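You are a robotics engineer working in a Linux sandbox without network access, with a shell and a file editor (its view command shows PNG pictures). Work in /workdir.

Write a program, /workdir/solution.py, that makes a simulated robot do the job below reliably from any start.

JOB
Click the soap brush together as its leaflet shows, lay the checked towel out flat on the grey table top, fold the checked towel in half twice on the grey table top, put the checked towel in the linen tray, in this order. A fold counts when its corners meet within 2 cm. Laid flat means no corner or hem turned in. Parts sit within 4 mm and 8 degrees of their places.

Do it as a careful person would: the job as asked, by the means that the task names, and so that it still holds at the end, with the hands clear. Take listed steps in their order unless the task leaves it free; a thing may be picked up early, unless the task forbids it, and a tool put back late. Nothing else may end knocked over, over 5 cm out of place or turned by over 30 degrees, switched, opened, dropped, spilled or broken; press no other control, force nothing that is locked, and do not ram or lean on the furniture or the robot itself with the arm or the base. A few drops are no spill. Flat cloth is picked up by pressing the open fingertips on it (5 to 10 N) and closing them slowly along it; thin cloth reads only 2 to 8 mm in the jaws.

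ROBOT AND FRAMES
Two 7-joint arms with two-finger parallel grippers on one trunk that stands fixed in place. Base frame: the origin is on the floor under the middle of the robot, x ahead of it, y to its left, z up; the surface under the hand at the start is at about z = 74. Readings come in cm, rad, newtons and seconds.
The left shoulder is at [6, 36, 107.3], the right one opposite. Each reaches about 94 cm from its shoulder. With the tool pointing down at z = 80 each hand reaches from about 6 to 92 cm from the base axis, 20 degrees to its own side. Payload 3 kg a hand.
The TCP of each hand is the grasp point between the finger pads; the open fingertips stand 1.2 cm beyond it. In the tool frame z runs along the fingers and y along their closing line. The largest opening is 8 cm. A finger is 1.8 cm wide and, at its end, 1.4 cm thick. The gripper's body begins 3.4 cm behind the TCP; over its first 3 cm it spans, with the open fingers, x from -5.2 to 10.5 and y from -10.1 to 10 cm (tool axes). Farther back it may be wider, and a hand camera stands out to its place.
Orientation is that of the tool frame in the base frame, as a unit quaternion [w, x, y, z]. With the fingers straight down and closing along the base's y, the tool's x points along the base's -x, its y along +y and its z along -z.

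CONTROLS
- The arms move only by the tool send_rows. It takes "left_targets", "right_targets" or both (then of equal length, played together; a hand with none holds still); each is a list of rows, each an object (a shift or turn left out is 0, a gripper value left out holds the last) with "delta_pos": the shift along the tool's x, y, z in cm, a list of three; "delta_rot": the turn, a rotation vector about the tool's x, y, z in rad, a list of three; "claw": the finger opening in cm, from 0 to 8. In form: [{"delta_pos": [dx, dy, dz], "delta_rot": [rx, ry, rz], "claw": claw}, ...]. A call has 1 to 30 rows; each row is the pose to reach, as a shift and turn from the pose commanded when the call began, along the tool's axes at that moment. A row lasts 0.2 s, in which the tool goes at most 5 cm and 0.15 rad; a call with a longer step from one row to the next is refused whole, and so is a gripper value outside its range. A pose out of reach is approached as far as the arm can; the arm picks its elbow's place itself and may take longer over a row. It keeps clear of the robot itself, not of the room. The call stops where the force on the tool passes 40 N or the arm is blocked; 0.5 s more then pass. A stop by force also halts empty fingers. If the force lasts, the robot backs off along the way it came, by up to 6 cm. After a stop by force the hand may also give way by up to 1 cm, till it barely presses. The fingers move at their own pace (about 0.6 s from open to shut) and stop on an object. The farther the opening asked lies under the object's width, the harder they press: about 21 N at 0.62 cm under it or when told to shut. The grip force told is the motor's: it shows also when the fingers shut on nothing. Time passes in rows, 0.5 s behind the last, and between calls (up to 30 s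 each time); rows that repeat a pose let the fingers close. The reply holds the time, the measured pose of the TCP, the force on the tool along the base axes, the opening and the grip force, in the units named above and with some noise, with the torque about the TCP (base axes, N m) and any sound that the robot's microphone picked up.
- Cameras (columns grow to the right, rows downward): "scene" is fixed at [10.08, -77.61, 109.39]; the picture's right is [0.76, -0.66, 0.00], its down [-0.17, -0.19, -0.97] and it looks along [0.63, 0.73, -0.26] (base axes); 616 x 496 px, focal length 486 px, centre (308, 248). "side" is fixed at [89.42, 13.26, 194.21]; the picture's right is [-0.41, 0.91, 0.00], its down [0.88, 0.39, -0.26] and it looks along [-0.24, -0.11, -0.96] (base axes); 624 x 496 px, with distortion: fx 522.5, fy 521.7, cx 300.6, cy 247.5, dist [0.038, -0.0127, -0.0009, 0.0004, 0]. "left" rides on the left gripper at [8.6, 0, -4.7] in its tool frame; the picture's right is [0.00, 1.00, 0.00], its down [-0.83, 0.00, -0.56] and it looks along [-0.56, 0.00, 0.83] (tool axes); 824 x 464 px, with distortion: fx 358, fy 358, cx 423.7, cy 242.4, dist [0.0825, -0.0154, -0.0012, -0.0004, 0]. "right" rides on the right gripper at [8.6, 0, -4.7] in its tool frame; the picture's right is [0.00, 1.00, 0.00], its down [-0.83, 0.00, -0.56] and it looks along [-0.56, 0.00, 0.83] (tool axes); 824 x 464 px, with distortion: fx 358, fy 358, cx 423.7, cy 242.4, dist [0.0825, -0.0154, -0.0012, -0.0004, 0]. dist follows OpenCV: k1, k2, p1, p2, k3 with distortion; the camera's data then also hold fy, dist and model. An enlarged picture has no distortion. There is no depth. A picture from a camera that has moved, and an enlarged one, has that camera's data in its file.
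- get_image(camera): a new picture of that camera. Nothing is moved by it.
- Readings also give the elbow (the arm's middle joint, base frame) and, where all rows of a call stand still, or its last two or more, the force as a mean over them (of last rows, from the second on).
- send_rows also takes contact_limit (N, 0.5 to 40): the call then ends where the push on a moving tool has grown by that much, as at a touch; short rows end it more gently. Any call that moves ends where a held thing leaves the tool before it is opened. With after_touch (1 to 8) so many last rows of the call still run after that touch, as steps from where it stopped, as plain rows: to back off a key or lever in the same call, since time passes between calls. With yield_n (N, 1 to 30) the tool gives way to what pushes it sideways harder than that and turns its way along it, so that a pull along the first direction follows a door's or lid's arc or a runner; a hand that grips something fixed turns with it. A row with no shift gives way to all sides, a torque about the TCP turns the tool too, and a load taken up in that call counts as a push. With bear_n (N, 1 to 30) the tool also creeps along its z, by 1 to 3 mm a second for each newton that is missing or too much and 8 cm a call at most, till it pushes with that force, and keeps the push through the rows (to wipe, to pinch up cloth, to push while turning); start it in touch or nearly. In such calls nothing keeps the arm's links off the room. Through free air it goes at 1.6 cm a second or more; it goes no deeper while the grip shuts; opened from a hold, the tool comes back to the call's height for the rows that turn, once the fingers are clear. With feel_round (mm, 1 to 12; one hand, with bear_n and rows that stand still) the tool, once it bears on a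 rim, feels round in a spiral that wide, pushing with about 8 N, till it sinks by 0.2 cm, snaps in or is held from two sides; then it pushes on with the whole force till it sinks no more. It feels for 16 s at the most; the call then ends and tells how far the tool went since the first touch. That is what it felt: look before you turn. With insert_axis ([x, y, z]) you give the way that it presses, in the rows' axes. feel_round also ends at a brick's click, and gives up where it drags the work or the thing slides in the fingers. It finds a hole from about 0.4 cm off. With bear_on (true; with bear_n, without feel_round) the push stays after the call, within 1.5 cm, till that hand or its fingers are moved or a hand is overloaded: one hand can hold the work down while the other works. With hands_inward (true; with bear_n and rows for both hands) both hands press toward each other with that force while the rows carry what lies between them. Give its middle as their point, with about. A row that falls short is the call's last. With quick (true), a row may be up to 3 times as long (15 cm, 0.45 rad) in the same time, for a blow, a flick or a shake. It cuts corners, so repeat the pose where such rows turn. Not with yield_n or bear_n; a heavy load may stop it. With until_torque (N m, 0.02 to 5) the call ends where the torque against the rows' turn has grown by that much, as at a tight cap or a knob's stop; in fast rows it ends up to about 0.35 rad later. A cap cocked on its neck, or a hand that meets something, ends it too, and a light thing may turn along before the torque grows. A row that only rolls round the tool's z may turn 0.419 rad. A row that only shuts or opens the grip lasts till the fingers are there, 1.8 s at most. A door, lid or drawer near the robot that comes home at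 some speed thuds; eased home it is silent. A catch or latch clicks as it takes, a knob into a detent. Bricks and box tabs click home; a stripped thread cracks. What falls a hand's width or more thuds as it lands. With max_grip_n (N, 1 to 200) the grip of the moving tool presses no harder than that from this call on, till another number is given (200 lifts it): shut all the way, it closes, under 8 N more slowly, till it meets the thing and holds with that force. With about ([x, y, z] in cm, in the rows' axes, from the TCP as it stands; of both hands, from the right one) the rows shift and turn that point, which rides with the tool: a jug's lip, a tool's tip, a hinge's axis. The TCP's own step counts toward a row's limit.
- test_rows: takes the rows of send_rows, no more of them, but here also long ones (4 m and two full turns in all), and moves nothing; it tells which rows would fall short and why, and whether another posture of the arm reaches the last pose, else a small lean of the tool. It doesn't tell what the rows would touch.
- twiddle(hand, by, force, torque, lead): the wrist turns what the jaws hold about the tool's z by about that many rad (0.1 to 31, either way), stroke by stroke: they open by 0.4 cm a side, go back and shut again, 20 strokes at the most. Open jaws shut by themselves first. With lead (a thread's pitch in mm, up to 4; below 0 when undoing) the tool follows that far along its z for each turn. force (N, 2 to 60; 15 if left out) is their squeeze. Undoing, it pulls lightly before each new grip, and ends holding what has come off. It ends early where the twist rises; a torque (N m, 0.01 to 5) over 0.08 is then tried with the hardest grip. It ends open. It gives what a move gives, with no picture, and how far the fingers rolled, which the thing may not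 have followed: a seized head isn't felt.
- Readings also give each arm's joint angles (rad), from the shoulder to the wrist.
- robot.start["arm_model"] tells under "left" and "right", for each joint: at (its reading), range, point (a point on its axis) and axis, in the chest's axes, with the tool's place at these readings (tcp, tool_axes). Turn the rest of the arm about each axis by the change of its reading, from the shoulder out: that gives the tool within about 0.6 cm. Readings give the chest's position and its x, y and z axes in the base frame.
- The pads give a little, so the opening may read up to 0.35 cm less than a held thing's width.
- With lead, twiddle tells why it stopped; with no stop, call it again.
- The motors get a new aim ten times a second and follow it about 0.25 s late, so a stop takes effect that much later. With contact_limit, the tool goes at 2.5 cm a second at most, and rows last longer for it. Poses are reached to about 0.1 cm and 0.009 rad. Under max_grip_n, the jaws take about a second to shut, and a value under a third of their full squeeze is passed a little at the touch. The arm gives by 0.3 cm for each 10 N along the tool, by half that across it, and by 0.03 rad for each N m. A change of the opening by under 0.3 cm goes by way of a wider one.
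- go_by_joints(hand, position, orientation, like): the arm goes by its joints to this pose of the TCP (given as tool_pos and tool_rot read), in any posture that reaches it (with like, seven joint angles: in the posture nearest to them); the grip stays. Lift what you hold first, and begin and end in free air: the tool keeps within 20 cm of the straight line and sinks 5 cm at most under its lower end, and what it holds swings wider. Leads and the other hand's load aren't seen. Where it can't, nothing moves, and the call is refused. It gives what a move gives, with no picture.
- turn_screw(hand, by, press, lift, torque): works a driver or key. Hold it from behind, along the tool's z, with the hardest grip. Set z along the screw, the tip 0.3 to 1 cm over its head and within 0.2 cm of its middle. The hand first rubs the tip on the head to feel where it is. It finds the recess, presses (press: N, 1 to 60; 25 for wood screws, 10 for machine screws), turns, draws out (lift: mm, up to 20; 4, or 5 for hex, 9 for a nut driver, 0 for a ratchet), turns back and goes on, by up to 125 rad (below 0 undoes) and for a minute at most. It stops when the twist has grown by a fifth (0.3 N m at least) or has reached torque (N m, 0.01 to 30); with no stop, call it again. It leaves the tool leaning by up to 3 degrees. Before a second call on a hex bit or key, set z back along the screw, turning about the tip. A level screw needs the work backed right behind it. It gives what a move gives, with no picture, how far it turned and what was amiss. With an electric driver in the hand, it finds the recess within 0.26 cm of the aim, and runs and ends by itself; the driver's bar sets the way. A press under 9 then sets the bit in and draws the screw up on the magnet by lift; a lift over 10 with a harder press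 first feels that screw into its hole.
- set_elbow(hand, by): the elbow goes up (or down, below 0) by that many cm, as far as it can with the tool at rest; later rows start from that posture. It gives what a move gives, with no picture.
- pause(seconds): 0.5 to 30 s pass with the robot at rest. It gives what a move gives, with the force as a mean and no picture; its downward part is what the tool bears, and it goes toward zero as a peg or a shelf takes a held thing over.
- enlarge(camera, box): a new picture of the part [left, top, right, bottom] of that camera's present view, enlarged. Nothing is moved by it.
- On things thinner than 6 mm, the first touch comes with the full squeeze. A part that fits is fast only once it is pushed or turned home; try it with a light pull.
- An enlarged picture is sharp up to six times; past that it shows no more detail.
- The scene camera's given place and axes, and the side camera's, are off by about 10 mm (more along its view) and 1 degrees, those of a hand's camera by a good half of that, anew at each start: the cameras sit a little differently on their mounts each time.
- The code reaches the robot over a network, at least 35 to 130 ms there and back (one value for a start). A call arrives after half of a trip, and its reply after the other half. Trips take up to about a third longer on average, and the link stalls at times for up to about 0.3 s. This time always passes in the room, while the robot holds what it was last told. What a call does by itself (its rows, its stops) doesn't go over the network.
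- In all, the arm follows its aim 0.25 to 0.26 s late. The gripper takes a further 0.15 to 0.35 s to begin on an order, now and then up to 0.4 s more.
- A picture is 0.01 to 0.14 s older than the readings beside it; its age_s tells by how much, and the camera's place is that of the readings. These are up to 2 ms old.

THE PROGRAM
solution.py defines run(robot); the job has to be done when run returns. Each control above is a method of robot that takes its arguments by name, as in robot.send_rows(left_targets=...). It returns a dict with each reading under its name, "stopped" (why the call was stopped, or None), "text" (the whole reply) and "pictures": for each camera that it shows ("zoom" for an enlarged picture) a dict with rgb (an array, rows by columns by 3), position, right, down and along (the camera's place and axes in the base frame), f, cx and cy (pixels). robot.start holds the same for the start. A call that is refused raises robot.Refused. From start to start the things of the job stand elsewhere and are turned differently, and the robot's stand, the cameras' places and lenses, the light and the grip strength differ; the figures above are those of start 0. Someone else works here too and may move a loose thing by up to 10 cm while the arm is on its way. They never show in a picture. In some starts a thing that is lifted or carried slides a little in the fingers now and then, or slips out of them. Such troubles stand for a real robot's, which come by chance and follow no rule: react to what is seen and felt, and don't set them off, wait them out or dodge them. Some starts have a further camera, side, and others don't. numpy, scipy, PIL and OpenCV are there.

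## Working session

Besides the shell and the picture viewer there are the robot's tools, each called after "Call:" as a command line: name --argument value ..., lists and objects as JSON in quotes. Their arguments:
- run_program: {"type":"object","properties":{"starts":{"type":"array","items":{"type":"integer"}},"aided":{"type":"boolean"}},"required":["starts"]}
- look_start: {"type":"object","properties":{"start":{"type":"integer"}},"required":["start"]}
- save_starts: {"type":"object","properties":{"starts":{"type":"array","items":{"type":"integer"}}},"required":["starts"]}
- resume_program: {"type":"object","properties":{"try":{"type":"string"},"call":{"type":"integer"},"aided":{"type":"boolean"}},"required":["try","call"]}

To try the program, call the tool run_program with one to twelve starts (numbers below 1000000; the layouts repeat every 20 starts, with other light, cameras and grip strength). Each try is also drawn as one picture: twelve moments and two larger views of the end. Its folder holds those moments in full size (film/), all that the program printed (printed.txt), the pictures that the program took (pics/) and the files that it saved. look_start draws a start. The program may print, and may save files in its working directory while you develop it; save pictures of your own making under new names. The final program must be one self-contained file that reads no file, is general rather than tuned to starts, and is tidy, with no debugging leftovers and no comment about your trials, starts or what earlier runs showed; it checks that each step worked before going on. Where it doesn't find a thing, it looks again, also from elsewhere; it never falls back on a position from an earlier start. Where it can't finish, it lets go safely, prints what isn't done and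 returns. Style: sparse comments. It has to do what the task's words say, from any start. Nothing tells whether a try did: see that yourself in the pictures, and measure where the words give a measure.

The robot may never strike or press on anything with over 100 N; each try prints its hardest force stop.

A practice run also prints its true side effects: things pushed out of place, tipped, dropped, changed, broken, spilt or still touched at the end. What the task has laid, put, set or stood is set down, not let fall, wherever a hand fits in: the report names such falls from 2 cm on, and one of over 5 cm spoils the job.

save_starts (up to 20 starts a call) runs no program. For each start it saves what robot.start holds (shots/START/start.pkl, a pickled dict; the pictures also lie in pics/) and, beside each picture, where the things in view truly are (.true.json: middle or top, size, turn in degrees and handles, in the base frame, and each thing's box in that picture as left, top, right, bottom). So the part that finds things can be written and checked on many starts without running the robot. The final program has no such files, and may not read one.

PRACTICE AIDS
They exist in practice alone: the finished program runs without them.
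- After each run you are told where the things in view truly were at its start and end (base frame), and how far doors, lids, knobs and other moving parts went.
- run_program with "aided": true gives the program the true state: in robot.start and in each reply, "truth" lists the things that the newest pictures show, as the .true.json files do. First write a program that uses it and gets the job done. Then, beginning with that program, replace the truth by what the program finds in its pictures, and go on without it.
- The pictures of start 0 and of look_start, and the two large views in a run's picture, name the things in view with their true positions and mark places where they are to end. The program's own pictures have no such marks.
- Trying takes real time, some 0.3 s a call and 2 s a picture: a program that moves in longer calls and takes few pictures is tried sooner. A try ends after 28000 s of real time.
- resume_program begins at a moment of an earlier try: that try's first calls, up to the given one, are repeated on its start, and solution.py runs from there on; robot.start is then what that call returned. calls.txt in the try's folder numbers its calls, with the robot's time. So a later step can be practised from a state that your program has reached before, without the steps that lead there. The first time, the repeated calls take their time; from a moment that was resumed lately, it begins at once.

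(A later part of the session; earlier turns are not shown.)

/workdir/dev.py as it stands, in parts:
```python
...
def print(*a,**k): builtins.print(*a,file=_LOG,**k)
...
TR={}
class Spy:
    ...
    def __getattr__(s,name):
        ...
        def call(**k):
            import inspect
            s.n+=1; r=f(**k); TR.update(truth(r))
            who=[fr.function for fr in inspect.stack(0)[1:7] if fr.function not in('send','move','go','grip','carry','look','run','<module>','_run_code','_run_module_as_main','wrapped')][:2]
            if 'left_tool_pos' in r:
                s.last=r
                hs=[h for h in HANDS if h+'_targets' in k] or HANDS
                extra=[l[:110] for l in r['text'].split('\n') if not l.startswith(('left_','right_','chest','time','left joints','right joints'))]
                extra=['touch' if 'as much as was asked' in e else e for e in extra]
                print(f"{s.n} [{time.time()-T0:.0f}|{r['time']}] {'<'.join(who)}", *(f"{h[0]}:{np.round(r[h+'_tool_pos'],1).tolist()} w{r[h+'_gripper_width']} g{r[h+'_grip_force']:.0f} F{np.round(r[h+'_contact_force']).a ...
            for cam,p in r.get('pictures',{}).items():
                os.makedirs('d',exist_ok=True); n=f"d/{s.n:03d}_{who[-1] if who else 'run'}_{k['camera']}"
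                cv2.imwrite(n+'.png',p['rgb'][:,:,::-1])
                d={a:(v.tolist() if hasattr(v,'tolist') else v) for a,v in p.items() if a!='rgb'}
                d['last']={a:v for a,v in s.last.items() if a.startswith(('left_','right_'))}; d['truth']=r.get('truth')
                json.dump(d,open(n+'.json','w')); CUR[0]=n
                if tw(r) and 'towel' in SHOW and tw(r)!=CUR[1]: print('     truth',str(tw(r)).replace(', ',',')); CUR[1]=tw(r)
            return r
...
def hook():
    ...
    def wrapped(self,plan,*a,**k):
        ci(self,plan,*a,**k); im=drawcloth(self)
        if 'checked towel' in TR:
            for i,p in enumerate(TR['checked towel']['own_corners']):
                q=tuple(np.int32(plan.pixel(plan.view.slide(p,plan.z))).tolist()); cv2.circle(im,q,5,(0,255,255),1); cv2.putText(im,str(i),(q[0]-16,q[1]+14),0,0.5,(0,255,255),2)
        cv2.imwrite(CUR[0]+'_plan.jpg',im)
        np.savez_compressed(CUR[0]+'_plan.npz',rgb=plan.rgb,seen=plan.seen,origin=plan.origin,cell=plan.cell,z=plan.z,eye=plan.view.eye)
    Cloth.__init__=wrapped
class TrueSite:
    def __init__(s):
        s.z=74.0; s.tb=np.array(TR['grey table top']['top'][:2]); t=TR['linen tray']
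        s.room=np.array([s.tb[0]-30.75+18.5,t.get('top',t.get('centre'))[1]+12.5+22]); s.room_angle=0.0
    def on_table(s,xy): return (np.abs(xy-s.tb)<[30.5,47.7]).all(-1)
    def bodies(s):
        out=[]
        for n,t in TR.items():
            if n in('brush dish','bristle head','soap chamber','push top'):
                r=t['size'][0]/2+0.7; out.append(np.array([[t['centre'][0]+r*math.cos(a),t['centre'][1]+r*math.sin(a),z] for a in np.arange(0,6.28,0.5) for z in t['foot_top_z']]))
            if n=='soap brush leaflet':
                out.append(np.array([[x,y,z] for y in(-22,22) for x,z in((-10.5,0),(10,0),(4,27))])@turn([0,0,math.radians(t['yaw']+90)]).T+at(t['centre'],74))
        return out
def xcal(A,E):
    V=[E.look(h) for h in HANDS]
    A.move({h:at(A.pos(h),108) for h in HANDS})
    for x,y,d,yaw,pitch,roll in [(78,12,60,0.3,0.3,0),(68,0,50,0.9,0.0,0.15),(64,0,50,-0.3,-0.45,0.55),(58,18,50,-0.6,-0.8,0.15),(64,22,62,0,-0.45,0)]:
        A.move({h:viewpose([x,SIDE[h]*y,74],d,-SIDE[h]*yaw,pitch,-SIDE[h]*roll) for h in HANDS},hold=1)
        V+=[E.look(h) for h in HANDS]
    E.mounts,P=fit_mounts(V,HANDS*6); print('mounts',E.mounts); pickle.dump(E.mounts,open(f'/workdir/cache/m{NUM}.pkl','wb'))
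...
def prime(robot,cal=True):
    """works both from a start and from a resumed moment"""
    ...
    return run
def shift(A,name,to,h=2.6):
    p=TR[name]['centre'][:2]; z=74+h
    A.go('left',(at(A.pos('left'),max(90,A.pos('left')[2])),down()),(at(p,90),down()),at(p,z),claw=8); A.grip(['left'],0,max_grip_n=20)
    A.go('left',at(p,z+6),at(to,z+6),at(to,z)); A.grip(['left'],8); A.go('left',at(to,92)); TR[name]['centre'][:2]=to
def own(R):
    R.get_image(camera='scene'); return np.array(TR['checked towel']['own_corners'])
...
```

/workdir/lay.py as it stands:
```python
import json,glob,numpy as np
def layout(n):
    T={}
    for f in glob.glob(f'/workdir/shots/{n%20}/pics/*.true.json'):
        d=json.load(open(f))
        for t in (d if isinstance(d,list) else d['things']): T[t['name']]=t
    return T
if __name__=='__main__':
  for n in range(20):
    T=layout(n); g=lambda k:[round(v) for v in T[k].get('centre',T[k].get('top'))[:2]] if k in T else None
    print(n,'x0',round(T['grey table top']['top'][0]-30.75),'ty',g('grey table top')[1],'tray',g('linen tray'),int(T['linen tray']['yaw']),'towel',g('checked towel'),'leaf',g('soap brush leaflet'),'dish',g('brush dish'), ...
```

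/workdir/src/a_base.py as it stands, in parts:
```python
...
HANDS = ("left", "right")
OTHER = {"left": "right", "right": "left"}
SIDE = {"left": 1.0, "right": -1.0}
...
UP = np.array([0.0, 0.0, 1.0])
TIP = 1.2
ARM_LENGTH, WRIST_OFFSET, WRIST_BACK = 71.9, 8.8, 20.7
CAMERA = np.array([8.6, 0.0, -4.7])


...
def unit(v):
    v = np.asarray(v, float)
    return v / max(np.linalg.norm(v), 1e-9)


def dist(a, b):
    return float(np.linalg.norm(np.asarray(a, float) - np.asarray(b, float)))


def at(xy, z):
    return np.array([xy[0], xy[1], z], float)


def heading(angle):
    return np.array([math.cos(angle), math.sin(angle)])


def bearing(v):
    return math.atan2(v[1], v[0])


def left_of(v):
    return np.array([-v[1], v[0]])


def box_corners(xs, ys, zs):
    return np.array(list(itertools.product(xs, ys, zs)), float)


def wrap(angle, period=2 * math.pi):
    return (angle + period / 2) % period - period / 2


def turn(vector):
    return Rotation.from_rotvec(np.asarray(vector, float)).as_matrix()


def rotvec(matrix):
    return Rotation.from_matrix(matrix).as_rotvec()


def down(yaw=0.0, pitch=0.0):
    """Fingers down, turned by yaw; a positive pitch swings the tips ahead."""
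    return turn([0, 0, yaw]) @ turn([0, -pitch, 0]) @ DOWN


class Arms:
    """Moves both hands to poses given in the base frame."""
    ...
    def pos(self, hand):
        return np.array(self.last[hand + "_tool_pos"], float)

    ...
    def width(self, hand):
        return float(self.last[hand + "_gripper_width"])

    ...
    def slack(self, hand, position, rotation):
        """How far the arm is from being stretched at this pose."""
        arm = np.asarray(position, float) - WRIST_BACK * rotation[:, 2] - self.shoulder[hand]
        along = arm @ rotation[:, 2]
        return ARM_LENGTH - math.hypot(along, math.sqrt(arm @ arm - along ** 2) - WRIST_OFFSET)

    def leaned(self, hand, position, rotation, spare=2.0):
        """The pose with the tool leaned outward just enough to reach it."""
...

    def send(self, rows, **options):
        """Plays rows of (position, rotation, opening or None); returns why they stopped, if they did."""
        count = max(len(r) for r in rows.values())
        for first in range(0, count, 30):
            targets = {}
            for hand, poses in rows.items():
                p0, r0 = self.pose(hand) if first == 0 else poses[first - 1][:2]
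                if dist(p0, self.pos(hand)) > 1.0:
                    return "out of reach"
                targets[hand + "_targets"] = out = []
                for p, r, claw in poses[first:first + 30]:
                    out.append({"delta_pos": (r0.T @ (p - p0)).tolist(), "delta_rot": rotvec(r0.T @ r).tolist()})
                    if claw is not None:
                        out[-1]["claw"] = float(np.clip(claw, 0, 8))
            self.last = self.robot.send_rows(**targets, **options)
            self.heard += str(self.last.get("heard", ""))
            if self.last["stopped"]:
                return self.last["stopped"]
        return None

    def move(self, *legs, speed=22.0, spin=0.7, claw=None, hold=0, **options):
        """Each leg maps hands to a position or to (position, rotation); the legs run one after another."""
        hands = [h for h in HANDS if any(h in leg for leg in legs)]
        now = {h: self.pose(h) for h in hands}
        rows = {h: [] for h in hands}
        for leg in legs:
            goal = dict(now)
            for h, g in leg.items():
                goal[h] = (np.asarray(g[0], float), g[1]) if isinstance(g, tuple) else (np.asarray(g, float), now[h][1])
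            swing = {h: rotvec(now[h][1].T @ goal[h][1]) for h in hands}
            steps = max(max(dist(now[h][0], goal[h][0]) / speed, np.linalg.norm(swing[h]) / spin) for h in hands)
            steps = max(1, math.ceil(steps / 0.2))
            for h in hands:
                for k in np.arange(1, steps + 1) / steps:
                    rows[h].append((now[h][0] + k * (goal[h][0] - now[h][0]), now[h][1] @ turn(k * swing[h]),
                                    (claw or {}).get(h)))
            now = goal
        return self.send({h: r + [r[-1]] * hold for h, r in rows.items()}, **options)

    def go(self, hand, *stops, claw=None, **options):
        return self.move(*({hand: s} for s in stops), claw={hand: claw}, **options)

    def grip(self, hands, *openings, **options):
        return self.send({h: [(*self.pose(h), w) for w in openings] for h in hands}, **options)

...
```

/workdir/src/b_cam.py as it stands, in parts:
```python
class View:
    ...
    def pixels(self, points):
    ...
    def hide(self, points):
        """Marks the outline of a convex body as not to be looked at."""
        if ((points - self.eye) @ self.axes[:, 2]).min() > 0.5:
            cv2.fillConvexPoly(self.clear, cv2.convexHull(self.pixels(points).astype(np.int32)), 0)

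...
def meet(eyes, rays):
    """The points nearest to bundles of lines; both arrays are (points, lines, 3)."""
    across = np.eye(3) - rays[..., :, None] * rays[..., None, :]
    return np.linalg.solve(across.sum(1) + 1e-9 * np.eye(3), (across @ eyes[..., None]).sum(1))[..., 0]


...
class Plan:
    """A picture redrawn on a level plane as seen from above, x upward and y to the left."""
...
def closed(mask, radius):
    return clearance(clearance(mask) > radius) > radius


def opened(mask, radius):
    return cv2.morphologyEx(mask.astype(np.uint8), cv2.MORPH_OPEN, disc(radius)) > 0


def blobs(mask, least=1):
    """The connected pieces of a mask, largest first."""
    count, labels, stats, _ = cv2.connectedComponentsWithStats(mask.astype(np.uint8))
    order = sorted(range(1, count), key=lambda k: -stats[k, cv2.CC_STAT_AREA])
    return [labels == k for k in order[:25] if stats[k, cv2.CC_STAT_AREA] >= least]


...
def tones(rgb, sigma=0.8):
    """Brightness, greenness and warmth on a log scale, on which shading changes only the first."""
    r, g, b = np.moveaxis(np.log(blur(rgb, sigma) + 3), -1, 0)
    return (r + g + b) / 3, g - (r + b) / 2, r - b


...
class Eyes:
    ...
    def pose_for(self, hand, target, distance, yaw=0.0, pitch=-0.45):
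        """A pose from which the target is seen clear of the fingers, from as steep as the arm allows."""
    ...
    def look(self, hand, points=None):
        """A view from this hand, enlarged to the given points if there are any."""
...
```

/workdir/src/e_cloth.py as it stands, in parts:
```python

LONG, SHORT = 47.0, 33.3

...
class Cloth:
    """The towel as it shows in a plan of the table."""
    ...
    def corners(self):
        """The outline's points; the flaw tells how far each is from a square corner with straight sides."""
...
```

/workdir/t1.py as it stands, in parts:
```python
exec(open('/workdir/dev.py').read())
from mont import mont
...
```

```bash
cd /workdir && python3 - <<'E'
s=open('src/a_base.py').read()
a=s.index("            swing = {h: rotvec(now[h][1].T"); b=s.index("            now = goal\n")
s=s[:a]+"""            ways = {h: self.way(h, now[h], goal[h]) for h in hands}
            seconds = 0.01
            for way in ways.values():
                for (p0, r0), (p1, r1) in itertools.pairwise(map(way, np.linspace(0, 1, 7))):
                    seconds = max(seconds, 6 * dist(p0, p1) / speed, 6 * np.linalg.norm(rotvec(r0.T @ r1)) / spin)
            steps = math.ceil(seconds / 0.2)
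            for h in hands:
                rows[h] += [(*ways[h](k / steps), (claw or {}).get(h)) for k in range(1, steps + 1)]
"""+s[b:]
s=s.replace('''    def send(self, rows''','''    def wrist(self, hand, position, yaw):
        """How far the last joint is from the middle of its range when the tool is turned to this yaw."""
        return wrap(yaw - bearing(position[:2] - self.shoulder[hand][:2]) + SIDE[hand] * math.pi / 4)

    def way(self, hand, start, end):
        """The poses from one to another, turning the way round that the wrist allows."""
        ends = []
        for position, rotation in (start, end):
            tilt = unit(np.cross(-UP, rotation[:, 2])) * math.acos(np.clip(-rotation[2, 2], -1, 1))
            yaw = bearing(-(turn(-tilt) @ rotation)[:, 0])
            ends.append(np.array([*position, *tilt, self.wrist(hand, position, yaw) - self.wrist(hand, position, 0)]))

        def pose(share):
            v = ends[0] + share * (ends[1] - ends[0])
            return v[:3], turn(v[3:6]) @ down(v[6])

        return pose

    def send(self, rows''')
s=s.replace("CAMERA = np.array([8.6, 0.0, -4.7])\n","WRIST_PLAY = 2.7\nCAMERA = np.array([8.6, 0.0, -4.7])\n")
s=s.replace("box_corners","lattice")
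s=s.replace('''def lattice''','''def frame(angle):
    """Columns: the direction at this bearing and the one to its left."""
    return np.column_stack([heading(angle), left_of(heading(angle))])


def lattice''')
open('src/a_base.py','w').write(s)
s=open('src/b_cam.py').read().replace("box_corners","lattice"); open('src/b_cam.py','w').write(s)
s=open('src/e_cloth.py').read().replace("47.0, 33.3","47.0, 33.0")
s+='''

class Sheet:
    """The quadrilateral that fits an outline: corners near left, far left, far right, near right."""

    def __init__(self, outline):
        box = cv2.boxPoints(cv2.minAreaRect(outline.astype(np.float32))).astype(float)
        along = unit(max(box[1] - box[0], box[2] - box[1], key=np.linalg.norm))
        axes = frame(wrap(bearing(along) - math.pi / 2, math.pi))
        box = np.array([box[np.argmax(box @ axes @ signs)] for signs in ((-1, 1), (1, 1), (1, -1), (-1, -1))])
        self.corners = np.array([self.corner(outline, box[i], box[i - 1], box[i - 3]) for i in range(4)])
        a, b, c, d = self.corners
        self.middle = self.corners.mean(0)
        self.left = unit(a + b - c - d)
        self.ahead = -left_of(self.left)
        self.lengths, self.widths = np.array([dist(a, d), dist(b, c)]), np.array([dist(a, b), dist(d, c)])
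        ring = self.corners.astype(np.float32)
        self.ragged = max(abs(cv2.pointPolygonTest(ring, tuple(map(float, p)), True)) for p in outline[::3])
        self.blunt = max(np.linalg.norm(outline - p, axis=1).min() for p in self.corners)

    @staticmethod
    def corner(outline, place, *neighbours):
        """Where the two edges that run into a corner of the bounding box meet."""
        axes = np.array([unit(n - place) for n in neighbours])
        local = (outline - place) @ axes.T
        inset = np.zeros(2)
        for k in (0, 1):
            edge = local[(local[:, 1 - k] > 2.5) & (local[:, 1 - k] < 8) & (local[:, k] < 2.5), k]
            inset[k] = np.median(edge) if len(edge) else 0.0
        return place + inset @ axes
'''
open('src/e_cloth.py','w').write(s)
E
cat > src/c_site.py <<'E'


TRAY_HALF, TRAY_RIM, TRAY_FLOOR = np.array([15.25, 11.25]), 2.8, 0.6
LEAFLET_HALF, LEAFLET_HEIGHT, LEAFLET_LEAN = 21.0, 26.5, 0.5
HAND_BODY = np.vstack([lattice((-3.2, 0, 3.2), np.linspace(-10.1, 10.1, 7), (-3.4, -10)),
                       lattice((-5.2,), (-4, 0, 4), (-4, -9)),
                       lattice((7, 10.5), (-1.6, 1.6), (-3.4, -8)),
                       lattice((-5, 5), (-5, 5), (-15, -22))])


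def box_gap(excess):
    """The distance from a box, given how far a point lies beyond each pair of its faces."""
    return np.linalg.norm(np.maximum(excess, 0), axis=-1) + np.minimum(excess.max(-1), 0)


class Site:
    """The table and what stands on it."""

    def __init__(self):
        self.z = 74.0
        self.front = self.left = None
        self.tray = self.leaflet = None
        self.posts = {}

    def on_table(self, xy):
        return (xy[..., 0] > self.front + 0.3) & (xy[..., 1] < self.left - 0.3)

    def gaps(self, points, but=()):
        """Each point's distance from the nearest thing on the table."""
        xy, height = points[..., :2], points[..., 2:] - self.z
        excess = [np.concatenate([np.linalg.norm(xy - place, axis=-1, keepdims=True) - radius, height - top], -1)
                  for name, (place, radius, top) in self.posts.items() if name not in but]
        if self.tray and "tray" not in but:
            local = (xy - self.tray[0]) @ frame(self.tray[1])
            excess.append(np.concatenate([np.abs(local) - TRAY_HALF, height - TRAY_RIM], -1))
        if self.leaflet:
            local = (xy - self.leaflet[0]) @ frame(self.leaflet[1])
            face = height * math.sin(LEAFLET_LEAN) - local[..., :1] * math.cos(LEAFLET_LEAN)
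            excess.append(np.concatenate([face, np.abs(local[..., 1:]) - LEAFLET_HALF, height - LEAFLET_HEIGHT], -1))
        return np.min([box_gap(e) for e in excess], axis=0)

    def room_for(self, position, rotation, opening, but=()):
        """The hand's distance from the things on the table, and that of its body from the table."""
        fingers = np.vstack([lattice((-0.9, 0.9), (-opening / 2 - 1.4, 0, opening / 2 + 1.4), (TIP,)),
                             lattice((-1, 1), (-opening / 2 - 2.8, opening / 2 + 2.8), (-2,))])
        body = HAND_BODY @ rotation.T + position
        return min(self.gaps(np.vstack([body, fingers @ rotation.T + position]), but).min(), body[:, 2].min() - self.z)

    def bodies(self):
        """Convex hulls of the things that could be taken for cloth."""
        hulls = [np.array([at(place + (radius + 0.6) * heading(a), self.z + z)
                           for a in np.arange(0, 6.28, 0.5) for z in (0, top)]) for place, radius, top in self.posts.values()]
        if self.leaflet:
            back = LEAFLET_HEIGHT * math.tan(LEAFLET_LEAN)
            hulls.append(np.array([at(self.leaflet[0] + frame(self.leaflet[1]) @ [x, side * (LEAFLET_HALF + 1)], self.z + z)
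                                   for x, z in ((-0.4, 0), (20, 0), (back - 1, LEAFLET_HEIGHT + 1)) for side in (-1, 1)]))
        return hulls
E
cat > src/f_towel.py <<'E'


class Lost(Exception):
    """The towel is not, or no longer, held as planned."""


class Towel:
    """Lays the towel out, folds it and puts it in the tray."""

    def __init__(self, arms, eyes, site):
        self.arms, self.eyes, self.site = arms, eyes, site
        self.twist = {}
        self.choose_room()

    def choose_room(self):
        """Finds where the flat towel has most room, not far from the tray and the table's front edge."""
        site = self.site
        share = np.linspace(-0.5, 0.5, 13)
        rim = np.vstack([lattice((-0.5, 0.5), share, (0,)), lattice(share, (-0.5, 0.5), (0,))]) * [SHORT, LONG, 0]
        places = lattice(site.front + SHORT / 2 + np.arange(1, 5, 0.5),
                         site.tray[0][1] + TRAY_HALF[1] + LONG / 2 + np.arange(0, 8, 0.5), (site.z,))
        best = -math.inf
        for angle in np.linspace(-0.08, 0.08, 9):
            points = places[:, None] + rim @ turn([0, 0, angle]).T
            margins = np.minimum(site.gaps(points), points[..., 0] - site.front)
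            score = -np.exp(-margins).sum(1) - 0.3 * np.exp(4 - site.gaps(points + 5 * UP) / 2).sum(1) \
                - 0.1 * places[:, :2].sum(1)
            if score.max() > best:
                best, self.room, self.angle = score.max(), places[score.argmax(), :2], angle

    def spot(self, ahead, left):
        """A place given from the middle of the room chosen for the towel."""
        return self.room + frame(self.angle) @ [ahead, left]

    def see(self, hand, middle, half, z=0.15):
        z += self.site.z
        view = self.eyes.look(hand, at(middle, z) + lattice((-half[0], half[0]), (-half[1], half[1]), (0,)))
        for body in self.site.bodies():
            view.hide(body)
        plan = Plan(view, middle, half, z)
        plan.seen &= self.site.on_table(plan.xy)
        return Cloth(plan)

    def lookout(self, hand, middle, distance=46):
        return self.eyes.pose_for(hand, at(middle, self.site.z), distance)

    def aside(self, hand):
        return np.array([38, SIDE[hand] * max(46, SIDE[hand] * self.room[1] + 46), self.site.z + 36]), down()

    def overview(self, middle, half=(22, 31), distance=48, z=0.15):
        """With empty hands, looks down on the table from the right one."""
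        low = [h for h in HANDS if self.arms.pos(h)[2] < self.site.z + 14]
        self.arms.move(self.rise(low, 12), {"left": self.aside("left"), "right": self.lookout("right", middle, distance)},
                       hold=1)
        self.arms.grip(["right"], 8)
        return self.see("right", middle, half, z)

    def rise(self, hands, by):
        return {h: self.arms.leaned(h, self.arms.pos(h) + by * UP, self.arms.rot(h), 0.8) for h in hands}

    def holding(self, hand, place, height, inward, but=()):
        """The pose in which a hand holds its pinch so that the cloth leaves it at the given bearing."""
        for extra in np.arange(0, 20, 0.5):
            point = at(place, self.site.z + height + extra)
            rotation = self.arms.leaned(hand, point + TIP * UP, down(inward + self.twist[hand]), 1.2)[1]
            position = point - TIP * rotation[:, 2]
            if self.site.room_for(position, rotation, 4, but) > 0.5:
                break
        return position, rotation

    def carry(self, *legs, **options):
        stopped = self.arms.move(*legs, **options)
        if any(self.arms.width(h) < 0.08 for h in self.twist) or (stopped and "contact_limit" not in options):
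            raise Lost(stopped or "the towel slipped out")
        return stopped

    def stance(self, hand, place, inward, along, opening, swing=0.0):
        """The best pose for a pinch that closes along or across the inward bearing, and its yaw from that."""
        options = []
        for twist in (-math.pi / 2, math.pi / 2) if along else (0, math.pi):
            wrist = [abs(self.arms.wrist(hand, place, inward + twist + s)) for s in (0, swing)]
            for pitch in np.arange(-0.8, 0.81, 0.05) if wrist[0] < WRIST_PLAY else ():
                rotation = down(inward + twist, pitch)
                position = at(place, self.site.z + 0.9 * abs(math.sin(pitch))) - TIP * rotation[:, 2]
                if self.arms.slack(hand, position + 2 * UP, rotation) > 0.8:
                    room = self.site.room_for(position, rotation, opening)
                    if room > 0.3:
                        cost = 3 * abs(pitch) + 0.05 * sum(w ** 3 for w in wrist) + max(0, 1.2 - room)
                        options.append((cost, position, rotation, twist))
        return min(options, key=lambda o: o[0])[1:] + (opening,) if options else None

    def corner_stance(self, hand, corner, later, along=False):
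        """A pinch at a corner, closing along its bisector or across it; the other way if that can't be reached."""
        inward = bearing(corner.inward)
        for way in (along, not along):
            depth, opening = (3.3, 5.0) if way else (2.8, 5.5)
            stance = self.stance(hand, corner.place + depth * corner.inward, inward, way, opening, later - inward)
            if stance:
                return stance
        return None

    def pinch(self, stances, clear=1.6, press=8.0, ease=0.0):
        """Presses the open fingertips on the cloth and shuts them; two hands first ease toward each other."""
        arms = self.arms
        if not all(stances.values()):
            raise Lost("no room for the hand")
        openings = {h: s[3] for h, s in stances.items()}
        arms.move({h: arms.leaned(h, s[0] + 12 * UP, s[1], 0.8) for h, s in stances.items()},
                  {h: arms.leaned(h, s[0] + clear * UP, s[1], 0.3) for h, s in stances.items()}, claw=openings)
        arms.move({h: (s[0] + 0.5 * UP, s[1]) for h, s in stances.items()}, contact_limit=4)
        if any(dist(arms.pos(h), s[0]) > max(2.2, clear / 2) for h, s in stances.items()):
            raise Lost("the hand did not get down to the towel")
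        toward = {h: unit((arms.pos(OTHER[h]) - arms.pos(h)) * [1, 1, 0]) * ease for h in stances}
        shares = [(0, 1), (0, 1)] + [(0.5, 1), (1, 1)] * (ease > 0) + [(1, 0), (1, 0)]
        arms.send({h: [(arms.pos(h) + k * toward[h], arms.rot(h), w * openings[h]) for k, w in shares] for h in stances},
                  bear_n=press, max_grip_n=25)
        arms.move(self.rise(stances, 0.4), claw=dict.fromkeys(stances, 0), hold=2, max_grip_n=200)
        self.twist.update({h: s[2] for h, s in stances.items()})
        if any(arms.width(h) < 0.1 for h in stances):
            raise Lost("the pinch came up empty")

    def release(self, hands, opening=4.0):
        self.arms.grip(hands, opening)
        for hand in hands:
            self.twist.pop(hand, None)

    def let_go(self):
        """Sets down whatever is still held, within the towel's room."""
        arms = self.arms
        held = [h for h in self.twist if arms.width(h) > 0.08 and arms.pos(h)[2] > self.site.z + 5]
        if held:
            high = max(arms.pos(h)[2] for h in held) - self.site.z
            free = [h for h in HANDS if h not in held]
            over, low = ({h: self.holding(h, self.spot(-2, SIDE[h] * (13 if len(held) == 2 else 6)), z,
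                                          -SIDE[h] * math.pi / 2) for h in held} for z in (max(high, 20), 3))
            arms.move(self.rise(free, 10), {h: self.aside(h) for h in free}, over, low)
        self.release(HANDS, 5.0)

    def hang_length(self):
        """How far the towel hangs below the right hand, seen from the side by the left one."""
        view = self.eyes.look("left")
        for body in self.site.bodies():
            view.hide(body)
        top = self.arms.pos("right") + TIP * self.arms.rot("right")[:, 2]
        across = unit(np.cross(top - view.eye, UP))
        drop, aside = np.mgrid[15:60:0.15, -15:15:0.15]
        uv = view.pixels(top - drop[..., None] * UP + aside[..., None] * across).astype(np.float32)
        seen = cv2.remap(view.clear, uv, None, cv2.INTER_NEAREST) > 0
        _, green, warm = tones(cv2.remap(view.rgb, uv, None, cv2.INTER_LINEAR))
        stripes = opened(seen & (green - np.percentile(green[seen], 25) > 0.05)
                         & (warm - np.median(warm[seen]) < 0.2), 1)
        pieces = blobs(closed(stripes, 12), 800)
        return drop[pieces[0]].max() + 1.0 if pieces else 25.0

    def trail(self):
        """Lets the towel hang from the right hand and draws its lowest corner out on the table."""
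        start = self.spot(-2, 15)
        watch = (at(start + [-8, 36], self.site.z + 30), down(-1.35, 0.75))
        self.carry(self.rise(["right"], 15), {"right": self.holding("right", start, 55, math.pi / 2), "left": watch},
                   claw={"left": 8}, hold=2)
        length = self.hang_length()
        by_corner = length > 49
        path = [(0, length + 1), (9, length - 4), (24, length - 16), (38, length - 27) if by_corner else (34, 4)]
        legs = [{"right": self.holding("right", self.spot(-2, 15 - run), height, math.pi / 2)} for run, height in path]
        legs[-1]["left"] = self.lookout("left", self.spot(-2, 12), 40)
        self.carry(*legs, speed=18)
        cloth = self.see("left", self.spot(-2, 6), (17, 22))
        tail = max(cloth.corners(), key=lambda c: c.place[1] - 4 * c.flaw, default=None)
        if tail is None:
            raise Lost("no corner trails on the table")
        return tail, by_corner

    def span(self):
        return dist(*(self.arms.pos(h) + TIP * self.arms.rot(h)[:, 2] for h in HANDS))

    def stretch(self, most):
        """Draws the hands apart until the cloth between them is taut; returns their distance."""
        arms = self.arms
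        step = unit(arms.pos("left") - arms.pos("right")) * (most - self.span()) / 2
        self.carry({h: arms.leaned(h, arms.pos(h) + SIDE[h] * step, arms.rot(h), 0.5) for h in HANDS}, contact_limit=2.0)
        return self.span()

    def both(self, ahead, span, height, slant=0.0, left=0.0):
        """Poses for both hands abreast; the slant turns their pinches toward cloth that lies ahead."""
        return {h: self.holding(h, self.spot(ahead, left + SIDE[h] * span / 2), height,
                                self.angle - SIDE[h] * (math.pi / 2 - slant)) for h in HANDS}

    def open_diagonal(self):
        """With opposite corners in hand, draws the other two out on the table and frees the right hand."""
        self.carry(self.rise(["left"], 8), self.both(9, 38, 31))
        span = self.stretch(56) - 1.0
        self.carry(*(self.both(ahead, span, height, left=-1.5) for ahead, height in ((14, 29), (7, 24), (-13, 5))), speed=18)
        self.release(["right"])
        self.carry(self.rise(["right"], 10), {"right": self.lookout("right", self.spot(2, -6), 42)})
        cloth = self.see("right", self.spot(0, 0), (20, 28))
        tip = min(cloth.corners(), key=lambda c: dist(c.place, self.spot(12, -11)) + 6 * c.flaw, default=None)
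        if tip is None:
            raise Lost("no third corner shows")
        return tip

    def lay(self, way):
        """Lifts the towel by two neighbouring corners and lays it out, moving ahead (1) or back (-1)."""
        slant, span = -way * math.pi / 4, np.clip(self.span() - 2, 24, 38)
        self.carry(self.rise(HANDS, 8), self.both(-way * 4, span, 31, slant), self.both(-way * 15, span, 34, slant))
        span = self.stretch(46) - 0.8
        path = [(-19, 32), (-12, 27), (0, 15.5), (11, 4.5), (13.5, 2.0)]
        self.carry(*(self.both(way * ahead, span, height, slant) for ahead, height in path), speed=16)
        self.release(HANDS, 5.0)

    def unravel(self, cloth):
        """From any heap, works its way to two neighbouring corners and lays the towel out."""
        stance = None
        for corner in sorted(cloth.corners(), key=lambda c: c.flaw):
            stance = stance or self.corner_stance("right", corner, math.pi / 2)
        self.pinch({"right": stance or self.stance("right", cloth.middle, 0, False, 6.0)}, clear=4)
        for attempt in range(3):
            tail, by_corner = self.trail()
            if by_corner or attempt == 2:
                break
            self.release(["right"])
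            self.arms.move({**self.rise(["right"], 10), "left": self.aside("left")})
            self.pinch({"right": self.corner_stance("right", tail, math.pi / 2)})
        self.pinch({"left": self.corner_stance("left", tail, -math.pi / 2)})
        self.pinch({"right": self.corner_stance("right", self.open_diagonal(), 0.75 * math.pi)})
        self.lay(1)

    def lay_again(self, corners, way):
        self.pinch({h: self.corner_stance(h, c, bearing(c.inward), True) for h, c in zip(HANDS, corners)}, ease=1.6)
        self.lay(way)

    def fold_lengthwise(self, sheet):
        """Lifts the towel by the middle of its short hems, so that it hangs double, and lays it down."""
        a, b, c, d = sheet.corners
        places = {"left": (a + b) / 2 - 2.2 * sheet.left, "right": (c + d) / 2 + 2.2 * sheet.left}
        self.pinch({h: self.stance(h, p - 0.45 * sheet.ahead, bearing(-SIDE[h] * sheet.left), False, 5.0)
                    for h, p in places.items()})
        span = self.span()
        path = [(-2, 17), (-14, 17), (-12, 14.5), (-6, 12), (2, 5), (5, 1.5)]
        self.carry(self.rise(HANDS, 12), *(self.both(ahead, span, height) for ahead, height in path), speed=15)
        self.release(HANDS)

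    def fold_across(self, strip):
        """Lifts the doubled towel by its middle and lays it down with the crease toward the tray."""
        hand, inward = "right", self.angle + math.pi / 2
        place = strip.middle + 0.35 * strip.left - 0.5 * strip.ahead
        self.pinch({hand: self.stance(hand, place, bearing(strip.left), True, 8.0)}, clear=2.2, press=10)
        path = [(2, 24), (14, 24), (12, 21), (5, 18), (-8, 6), (-12, 2)]
        self.carry(self.rise([hand], 18), *({hand: self.holding(hand, self.spot(-3, left), height, inward)}
                                            for left, height in path), speed=15)
        self.release([hand], 5.0)

    def put_in_tray(self, pack):
        """Carries the folded towel by its crease and lays it into the tray, moving toward the robot."""
        hand, inward = "right", bearing(pack.left)
        place = pack.corners[2:].mean(0) + 4.8 * pack.left
        middle, angle = self.site.tray
        self.pinch({hand: self.stance(hand, place, inward, True, 8.0, angle - inward + 0.6)}, clear=3, press=10)
        lift = [(place + 4 * pack.left, 6, inward), (place + 14 * pack.left, 17, inward), (place + 12 * pack.left, 23, inward),
                (middle + 12 * heading(angle), 23, angle)]
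        self.carry(*({hand: self.holding(hand, *stop)} for stop in lift), speed=15, hold=3)
        path = [(12, 18), (9, 14.5), (0, 6.5), (-4, 2.6)]
        self.carry(*({hand: self.holding(hand, middle + ahead * heading(angle), height, angle, ("tray",))}
                     for ahead, height in path), speed=12)
        self.release([hand], 7.0)
E
python3 - <<'E'
s=open('/workdir/dev.py').read()
a=s.index("class TrueSite:"); b=s.index("def xcal")
s=s[:a]+'''def TrueSite():
    s=Site(); tb=TR['grey table top']['top']; s.front=tb[0]-30.75; s.left=tb[1]+48
    t=TR['linen tray']; s.tray=(np.array(t.get('top',t.get('centre'))[:2]),math.radians(t['yaw']+90))
    if 'soap brush leaflet' in TR:
        t=TR['soap brush leaflet']; a=math.radians(t['yaw']+90); s.leaflet=(np.array(t['centre'][:2])-9.65*heading(a),a)
    for n,t in TR.items():
        if n in('brush dish','bristle head','soap chamber','push top','ring rest'): s.posts[n]=(np.array(t['centre'][:2]),max(t['size'][:2])/2,t['foot_top_z'][1]-74)
    return s
'''+s[b:]
s=s.replace("box_corners","lattice")
s=s.replace('''        if 'checked towel' in TR:
            for i,p''','''        if len(self.outline)>100:
            h=Sheet(self.outline); print(f'     sheet mid {h.middle} L{h.lengths} W{h.widths} rag {h.ragged:.1f} blunt {h.blunt:.1f} area {self.area:.0f}')
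        if 'checked towel' in TR:
            for i,p''')
s=s[:s.index("def shift(")]+'''def clear_parts(A):
    """dev: shove everything that is in the towel's way to the left edge"""
    S=TrueSite(); lim=S.tray[0][1]+13+48
    for name,z,w in (('push top',1.5,6),('soap chamber',2.6,8),('bristle head',4.2,6),('brush dish',2.3,4)):
        p,r,top=S.posts[name]
        if p[1]-r>lim+3: continue
        c=lattice(S.front+np.arange(5,34),S.left-np.arange(r+0.5,14),(74,)); ok=S.gaps(c,(name,))>r+1.5
        to=c[np.argmax(c[:,1]-100*~ok-0.01*abs(c[:,0]-p[0]))][:2]; off=np.array([-3.7*(r>4),0])
        rot=A.leaned('left',at(max(p,to,key=lambda q:q[0])+off,74+z+8),down(-1.57))[1]
        A.go('left',(at(p+off,86),rot),at(p+off,74+z),claw=w); A.grip(['left'],0,max_grip_n=25)
        A.go('left',at(p+off,80+z),at(to+off,80+z),at(to+off,74+z)); A.grip(['left'],min(w,A.width('left')+1.5)); A.go('left',at(to+off,86))
        TR[name]['centre'][:2]=to.tolist(); S.posts[name]=(to,r,top)
'''+s[s.index("def own(R)"):]
s+='''def spread():
    C=np.array(TR['checked towel']['own_corners'])[:,:2]
    return f"01 {C[1]-C[0]} 32 {C[2]-C[3]} 30 {C[0]-C[3]} 21 {C[1]-C[2]} max {max(dist(a,b) for a in C for b in C):.1f}"
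def traced(obj,*names):
    for n in names:
        def g(*a,f=getattr(obj,n),n=n,**k):
            v=f(*a,**k); print('   ',n,'->',v); return v
        setattr(obj,n,g)
'''
s=s.replace("'wrapped')]","'wrapped','g')]")
open('/workdir/dev.py','w').write(s)
E
cat > solution.py <<'E'
exec(open('/workdir/dev.py').read())
@guarded
def run(robot):
    R,A,E=prime(robot); clear_parts(A); S=TrueSite(); T=Towel(A,E,S); print('room',T.room,T.angle); traced(T,'hang_length','stretch')
    C=T.overview(T.room)
    for i in range(3):
        try:
            ks=[min(C.corners(),key=lambda c:dist(c.place,T.spot(-17,SIDE[h]*24))) for h in HANDS]
            if i and abs(dist(ks[0].place,ks[1].place)-46)<3: T.lay_again(ks,-1)
            else: T.unravel(C)
        except Lost as e: print('LOST',e); T.let_go()
        C=T.overview(T.room); h=Sheet(C.outline)
        if h.lengths.min()>45.5 and h.widths.min()>31.7 and h.ragged<1.2: break
    else: return
    print('RES flat',i)
    T.fold_lengthwise(h); C=T.overview(T.spot(-2,0),(14,29),42,0.3); print('RES fold1',spread())
    T.fold_across(Sheet(C.outline)); C=T.overview(T.spot(-3,-2),(14,20),36,0.6); print('RES fold2',spread())
    T.put_in_tray(Sheet(C.outline)); C=T.overview(S.tray[0],(18,18),40,1.2); print('RES tray',spread())
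E
python3 -c "
exec(open('/workdir/dev.py').read())
import lay
TR.update(lay.layout(3)); S=TrueSite(); S.posts.pop('brush dish')
class Rb: start=pickle.load(open('shots/3/start.pkl','rb'))
A=Arms(Rb); t=time.time(); T=Towel(A,None,S); print(T.room,T.angle,time.time()-t); print(T.stance('right',np.array([62,22.]),-1.5,False,5),time.time()-t)
w=A.way('right',(np.array([60,0,80.]),down(-1)),(np.array([60,0,80.]),down(3,0.3))); print([bearing(-w(k)[1][:,0]) for k in (0,.5,1)], w(1)[1]-down(3,0.3))
"
```

```text
[60.95 11.85] 0.08 0.04851198196411133
(array([62.01, 21.82, 75.32]), array([[ 0.07, -1.  , -0.01],
       [-0.99, -0.07,  0.15],
       [-0.15,  0.  , -0.99]]), 3.141592653589793, 5) 0.05099844932556152
[-1.0000000000000002, 1.0042572911953398, 3.0] [[ 0. -0.  0.]
 [-0. -0. -0.]
 [ 0. -0. -0.]]
```

```bash
cd /workdir && python3 - <<'E'
s=open('src/f_towel.py').read()
a=s.index("            score = -np.exp(-margins)"); b=s.index("            if score.max() > best")
s=s[:a]+"""            elbow_room = site.gaps(points + 6 * UP, but=("tray",))
            score = -(np.exp(-margins) + np.exp(-elbow_room / 3)).sum(1) - 0.2 * places[:, :2].sum(1) - 100 * angle ** 2
"""+s[b:]
open('src/f_towel.py','w').write(s)
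E
```

```text
(no output)
```

Call:
run_program --starts '[0,3,5,7,10,11,14,16]' --aided true

```text
start 0: the program ran to its end; ended at 293 s after 126 calls; force stops 1, the hardest at 40 N; side effects: none; picture: runs/020_start0/film.png
truly, at the start (base frame, cm): brush dish middle [67.5, 29.7, 75.0], turned 58.0 degrees; bristle head middle [55.7, 48.4, 76.1], turned 150.0 degrees; brush seal middle [65.6, 45.6, 74.9], turned -81.0 degrees; soap chamber middle [46.5, 46.3, 76.2], turned 35.0 degrees; push top middle [47.4, 16.8, 74.9], turned 119.0 degrees; checked towel middle [63.9, 3.9, 75.8], its own corners [[53.0, 9.6, 74.1], [64.1, 10.3, 74.2], [66.4, 9.8, 74.1], [68.1, -10.3, 74.1]], 23% lying open; grey table top top [72.7, 5.2, 74.0], turned -90.0 degrees; linen tray top [72.1, -29.3, 74.6], turned -92.0 degrees; ring rest middle [65.6, 45.6, 74.3], turned -81.0 degrees
truly, at the end (base frame, cm): brush dish middle [58.1, 39.6, 75.0], turned 60.0 degrees; bristle head middle [55.7, 48.4, 76.1], turned 150.0 degrees; brush seal middle [65.6, 45.6, 74.9], turned -81.0 degrees; soap chamber middle [46.5, 46.3, 76.2], turned 35.0 degrees; push top middle [70.4, 50.7, 74.9], turned 118.0 degrees; checked towel middle [67.0, 4.3, 74.6], its own corners [[75.9, 30.4, 74.1], [64.8, 4.3, 74.1], [46.3, -15.9, 74.7], [77.5, -11.7, 74.2]], 44% lying open; grey table top top [72.7, 5.2, 74.0], turned -90.0 degrees; linen tray top [72.1, -29.3, 74.6], turned -92.0 degrees
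truly, parts that move: door lever turns from 0 (shut) to 40 (open) degrees: -0 at the start, -0 to -0 on the way, -0 at the end

start 3: the program ran to its end; ended at 238 s after 89 calls; force stops 1, the hardest at 40 N; side effects: none; picture: runs/020_start3/film.png
truly, at the start (base frame, cm): brush dish middle [68.2, 29.2, 75.0], turned 172.0 degrees; bristle head middle [59.6, 41.7, 76.1], turned -32.0 degrees; brush seal middle [71.5, 46.1, 74.9], turned -111.0 degrees; soap chamber middle [47.5, 40.1, 76.2], turned -72.0 degrees; push top middle [52.8, 49.6, 74.9], turned -116.0 degrees; checked towel middle [66.0, 1.5, 76.1], its own corners [[64.7, 13.4, 74.1], [71.3, 5.0, 74.1], [73.6, 4.2, 74.1], [61.0, -8.5, 74.1]], 20% lying open; grey table top top [72.7, 5.2, 74.0], turned -90.0 degrees; linen tray top [66.1, -27.4, 74.6], turned -89.0 degrees; ring rest middle [71.5, 46.1, 74.3], turned -111.0 degrees; linen tray middle [66.1, -27.4, 75.4], turned -89.0 degrees; soap brush leaflet middle [92.1, 22.7, 87.3], turned -87.0 degrees
truly, at the end (base frame, cm): brush dish middle [68.3, 48.3, 75.7], turned 174.0 degrees; bristle head middle [59.6, 41.7, 76.1], turned -32.0 degrees; brush seal middle [72.0, 46.1, 74.9], turned -112.0 degrees; soap chamber middle [47.5, 40.1, 76.2], turned -72.0 degrees; push top middle [52.8, 49.6, 74.9], turned -116.0 degrees; checked towel middle [66.3, 4.6, 74.7], its own corners [[47.3, -16.2, 74.1], [79.2, -9.6, 74.1], [77.1, 30.2, 74.1], [67.2, 2.2, 74.1]], 45% lying open; grey table top top [72.7, 5.2, 74.0], turned -90.0 degrees; linen tray top [66.1, -27.4, 74.6], turned -89.0 degrees

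start 5: the program ran to its end; ended at 230 s after 100 calls; force stops 0; side effects: none; picture: runs/020_start5/film.png
truly, at the start (base frame, cm): brush dish middle [61.5, 17.7, 75.0], turned 159.0 degrees; bristle head middle [50.2, 21.5, 76.1], turned 52.0 degrees; brush seal middle [67.0, 28.6, 74.9], turned -81.0 degrees; soap chamber middle [55.0, 32.7, 76.2], turned 15.0 degrees; push top middle [47.0, 30.4, 74.9], turned 92.0 degrees; checked towel middle [62.7, -11.6, 75.9], its own corners [[57.5, -0.4, 74.1], [66.8, -5.5, 74.1], [69.7, -9.0, 75.5], [54.5, -26.4, 74.1]], 26% lying open; grey table top top [67.8, -9.8, 74.0], turned -90.0 degrees; linen tray top [59.5, -42.8, 74.6], turned -85.0 degrees; ring rest middle [67.0, 28.6, 74.3], turned -81.0 degrees; soap brush leaflet middle [85.5, 11.1, 87.3], turned -86.0 degrees; linen tray middle [59.5, -42.8, 75.4], turned -85.0 degrees
truly, at the end (base frame, cm): brush dish middle [57.8, 24.2, 75.0], turned 163.0 degrees; bristle head middle [43.1, 35.7, 76.1], turned 52.0 degrees; brush seal middle [67.0, 28.6, 74.9], turned -81.0 degrees; soap chamber middle [55.0, 32.7, 76.2], turned 15.0 degrees; push top middle [47.0, 30.4, 74.9], turned 92.0 degrees; checked towel middle [58.4, -3.7, 74.4], its own corners [[75.9, -24.5, 74.4], [46.2, -21.5, 74.3], [51.0, 4.7, 74.1], [72.1, 13.6, 74.1]], 80% lying open; grey table top top [67.8, -9.8, 74.0], turned -90.0 degrees; linen tray top [59.5, -42.8, 74.6], turned -85.0 degrees; soap brush leaflet middle [85.5, 11.1, 87.3], turned -86.0 degrees

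start 7: the program ran to its end; ended at 208 s after 97 calls; force stops 0; side effects: none; picture: runs/020_start7/film.png
truly, at the start (base frame, cm): brush dish middle [74.1, 18.8, 75.0], turned -115.0 degrees; bristle head middle [67.2, 31.6, 76.1], turned 54.0 degrees; brush seal middle [69.2, 41.2, 74.9], turned -70.0 degrees; soap chamber middle [56.0, 25.5, 76.2], turned 154.0 degrees; push top middle [46.1, 40.1, 74.9], turned -130.0 degrees; checked towel middle [67.2, -0.8, 75.9], its own corners [[64.6, 11.0, 74.1], [71.6, 3.0, 74.2], [73.4, 2.3, 74.1], [58.5, -7.0, 74.1]], 21% lying open; grey table top top [72.7, 0.2, 74.0], turned -90.0 degrees; linen tray top [62.2, -29.9, 74.6], turned -85.0 degrees; ring rest middle [69.2, 41.2, 74.3], turned -70.0 degrees; linen tray middle [62.2, -29.9, 75.4], turned -85.0 degrees
truly, at the end (base frame, cm): brush dish middle [52.8, 36.2, 75.0], turned -114.0 degrees; bristle head middle [61.0, 39.5, 76.1], turned 54.0 degrees; brush seal middle [69.2, 41.2, 74.9], turned -70.0 degrees; soap chamber middle [56.1, 45.2, 76.2], turned 154.0 degrees; push top middle [46.1, 40.1, 74.9], turned -130.0 degrees; checked towel middle [60.1, 6.8, 74.2], its own corners [[76.7, -17.0, 74.5], [46.6, -13.4, 74.1], [44.8, 26.1, 74.1], [76.5, 30.4, 74.3]], 95% lying open; grey table top top [72.7, 0.2, 74.0], turned -90.0 degrees; linen tray top [62.2, -29.9, 74.6], turned -85.0 degrees

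start 10: the program ran to its end; ended at 261 s after 123 calls; force stops 2, the hardest at 40 N; side effects: none; picture: runs/020_start10/film.png
truly, at the start (base frame, cm): brush dish middle [52.5, 22.1, 75.0], turned -77.0 degrees; bristle head middle [60.2, 7.0, 76.1], turned -24.0 degrees; brush seal middle [62.1, 33.2, 74.9], turned -78.0 degrees; soap chamber middle [38.2, 12.2, 76.2], turned 28.0 degrees; push top middle [34.7, 24.3, 74.9], turned 58.0 degrees; checked towel middle [55.9, -7.8, 76.0], its own corners [[52.2, 2.9, 74.1], [59.6, -4.5, 74.2], [62.4, -5.7, 74.1], [44.7, -15.4, 74.5]], 21% lying open; grey table top top [62.7, -9.8, 74.0], turned -90.0 degrees; linen tray top [53.2, -42.1, 74.6], turned -87.0 degrees; ring rest middle [62.1, 33.2, 74.3], turned -78.0 degrees; soap brush leaflet middle [79.9, 11.9, 87.3], turned -88.0 degrees; linen tray middle [53.2, -42.1, 75.4], turned -87.0 degrees
truly, at the end (base frame, cm): brush dish middle [45.6, 31.3, 75.0], turned -76.0 degrees; bristle head middle [54.0, 35.4, 76.1], turned -24.0 degrees; brush seal middle [62.1, 33.2, 74.9], turned -78.0 degrees; soap chamber middle [37.9, 35.1, 76.2], turned 29.0 degrees; push top middle [34.7, 24.3, 74.9], turned 58.0 degrees; checked towel middle [51.7, -2.7, 74.5], its own corners [[42.2, 19.5, 74.1], [65.5, 17.7, 74.1], [68.8, -24.1, 74.3], [35.8, -26.1, 74.1]], 79% lying open; grey table top top [62.7, -9.8, 74.0], turned -90.0 degrees; linen tray top [53.2, -42.1, 74.6], turned -87.0 degrees; soap brush leaflet middle [79.9, 11.9, 87.3], turned -88.0 degrees
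truly, parts that move: door lever turns from 0 (shut) to 40 (open) degrees: -0 at the start, -0 to -0 on the way, -0 at the end

start 11: the program ran to its end; ended at 287 s after 127 calls; force stops 0; side effects: none; picture: runs/020_start11/film.png
truly, at the start (base frame, cm): brush dish middle [62.4, 49.7, 75.0], turned 35.0 degrees; bristle head middle [50.2, 36.5, 76.1], turned -31.0 degrees; brush seal middle [81.9, 43.9, 74.9], turned -75.0 degrees; soap chamber middle [62.7, 24.0, 76.2], turned -55.0 degrees; push top middle [58.0, 32.4, 74.9], turned 65.0 degrees; checked towel middle [64.7, 3.2, 75.9], its own corners [[60.0, 15.0, 74.1], [68.7, 9.0, 74.1], [71.5, 7.4, 74.1], [55.9, -5.2, 74.1]], 22% lying open; grey table top top [77.7, 5.2, 74.0], turned -90.0 degrees; linen tray top [72.5, -24.0, 74.6], turned -93.0 degrees; linen tray middle [72.5, -24.0, 75.4], turned -93.0 degrees; soap brush leaflet middle [96.1, 14.8, 87.3], turned -89.0 degrees; ring rest middle [81.9, 43.9, 74.3], turned -75.0 degrees
truly, at the end (base frame, cm): brush dish middle [62.3, 49.7, 75.0], turned 34.0 degrees; bristle head middle [52.1, 45.2, 76.1], turned -31.0 degrees; brush seal middle [81.9, 43.9, 74.9], turned -75.0 degrees; soap chamber middle [71.2, 50.0, 76.2], turned -56.0 degrees; push top middle [53.8, 50.5, 74.9], turned 64.0 degrees; checked towel middle [55.9, 17.3, 75.2], its own corners [[68.9, 27.2, 75.4], [51.7, 38.5, 77.0], [70.2, 6.1, 74.1], [46.0, -5.3, 74.6]], 42% lying open; grey table top top [77.7, 5.2, 74.0], turned -90.0 degrees; linen tray top [72.5, -24.0, 74.6], turned -93.0 degrees

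start 14: the program ran to its end; ended at 241 s after 110 calls; force stops 0; side effects: none; picture: runs/020_start14/film.png
truly, at the start (base frame, cm): brush dish middle [61.7, 20.5, 75.0], turned -95.0 degrees; bristle head middle [71.4, 17.2, 76.1], turned -105.0 degrees; brush seal middle [74.2, 35.4, 74.9], turned -91.0 degrees; soap chamber middle [51.3, 5.6, 76.2], turned 163.0 degrees; push top middle [47.4, 13.2, 74.9], turned -37.0 degrees; checked towel middle [65.8, -6.9, 76.0], its own corners [[58.6, 2.8, 74.1], [68.3, -2.5, 74.1], [71.8, -4.0, 74.7], [56.8, -15.8, 74.2]], 21% lying open; grey table top top [67.8, -9.8, 74.0], turned -90.0 degrees; linen tray top [63.1, -42.5, 74.6], turned -80.0 degrees; ring rest middle [74.2, 35.4, 74.3], turned -91.0 degrees; soap brush leaflet middle [88.4, 10.2, 87.3], turned -90.0 degrees; linen tray middle [63.1, -42.5, 75.4], turned -80.0 degrees
truly, at the end (base frame, cm): brush dish middle [42.9, 29.4, 75.0], turned -94.0 degrees; bristle head middle [66.3, 34.8, 76.1], turned -105.0 degrees; brush seal middle [74.2, 35.4, 74.9], turned -91.0 degrees; soap chamber middle [53.0, 35.2, 76.2], turned 163.0 degrees; push top middle [49.5, 20.2, 74.9], turned -64.0 degrees; checked towel middle [56.3, -0.8, 74.2], its own corners [[42.8, 18.4, 74.1], [72.6, 23.0, 74.1], [73.3, -24.3, 74.8], [41.3, -23.5, 74.1]], 97% lying open; grey table top top [67.8, -9.8, 74.0], turned -90.0 degrees; linen tray top [63.1, -42.5, 74.6], turned -80.0 degrees; soap brush leaflet middle [88.4, 10.2, 87.3], turned -90.0 degrees
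truly, parts that move: door lever turns from 0 (shut) to 40 (open) degrees: -0 at the start, -0 to -0 on the way, -0 at the end

start 16: the program ran to its end; ended at 215 s after 87 calls; force stops 1, the hardest at 40 N; side effects: none; picture: runs/020_start16/film.png
truly, at the start (base frame, cm): brush dish middle [70.4, 36.5, 75.0], turned -102.0 degrees; bristle head middle [57.2, 30.4, 76.1], turned -48.0 degrees; brush seal middle [81.8, 43.0, 74.9], turned -111.0 degrees; soap chamber middle [70.4, 25.1, 76.2], turned 56.0 degrees; push top middle [51.4, 44.2, 74.9], turned -26.0 degrees; checked towel middle [67.7, -0.6, 75.9], its own corners [[59.9, 7.8, 74.1], [69.4, 3.6, 74.1], [71.4, 5.4, 74.1], [60.2, -8.5, 75.6]], 21% lying open; grey table top top [77.7, 5.2, 74.0], turned -90.0 degrees; linen tray top [69.7, -29.5, 74.6], turned -95.0 degrees; ring rest middle [81.8, 43.0, 74.3], turned -111.0 degrees
truly, at the end (base frame, cm): brush dish middle [63.6, 43.5, 75.0], turned -103.0 degrees; bristle head middle [57.0, 49.8, 76.1], turned -48.0 degrees; brush seal middle [81.8, 43.0, 74.9], turned -111.0 degrees; soap chamber middle [71.7, 22.9, 76.2], turned 57.0 degrees; push top middle [51.4, 44.2, 74.9], turned -26.0 degrees; checked towel middle [62.7, 7.5, 74.5], its own corners [[49.2, 31.9, 74.1], [78.9, 26.1, 74.6], [76.9, -16.7, 74.1], [49.8, -9.1, 76.1]], 90% lying open; grey table top top [77.7, 5.2, 74.0], turned -90.0 degrees; linen tray top [69.7, -29.5, 74.6], turned -95.0 degrees
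```

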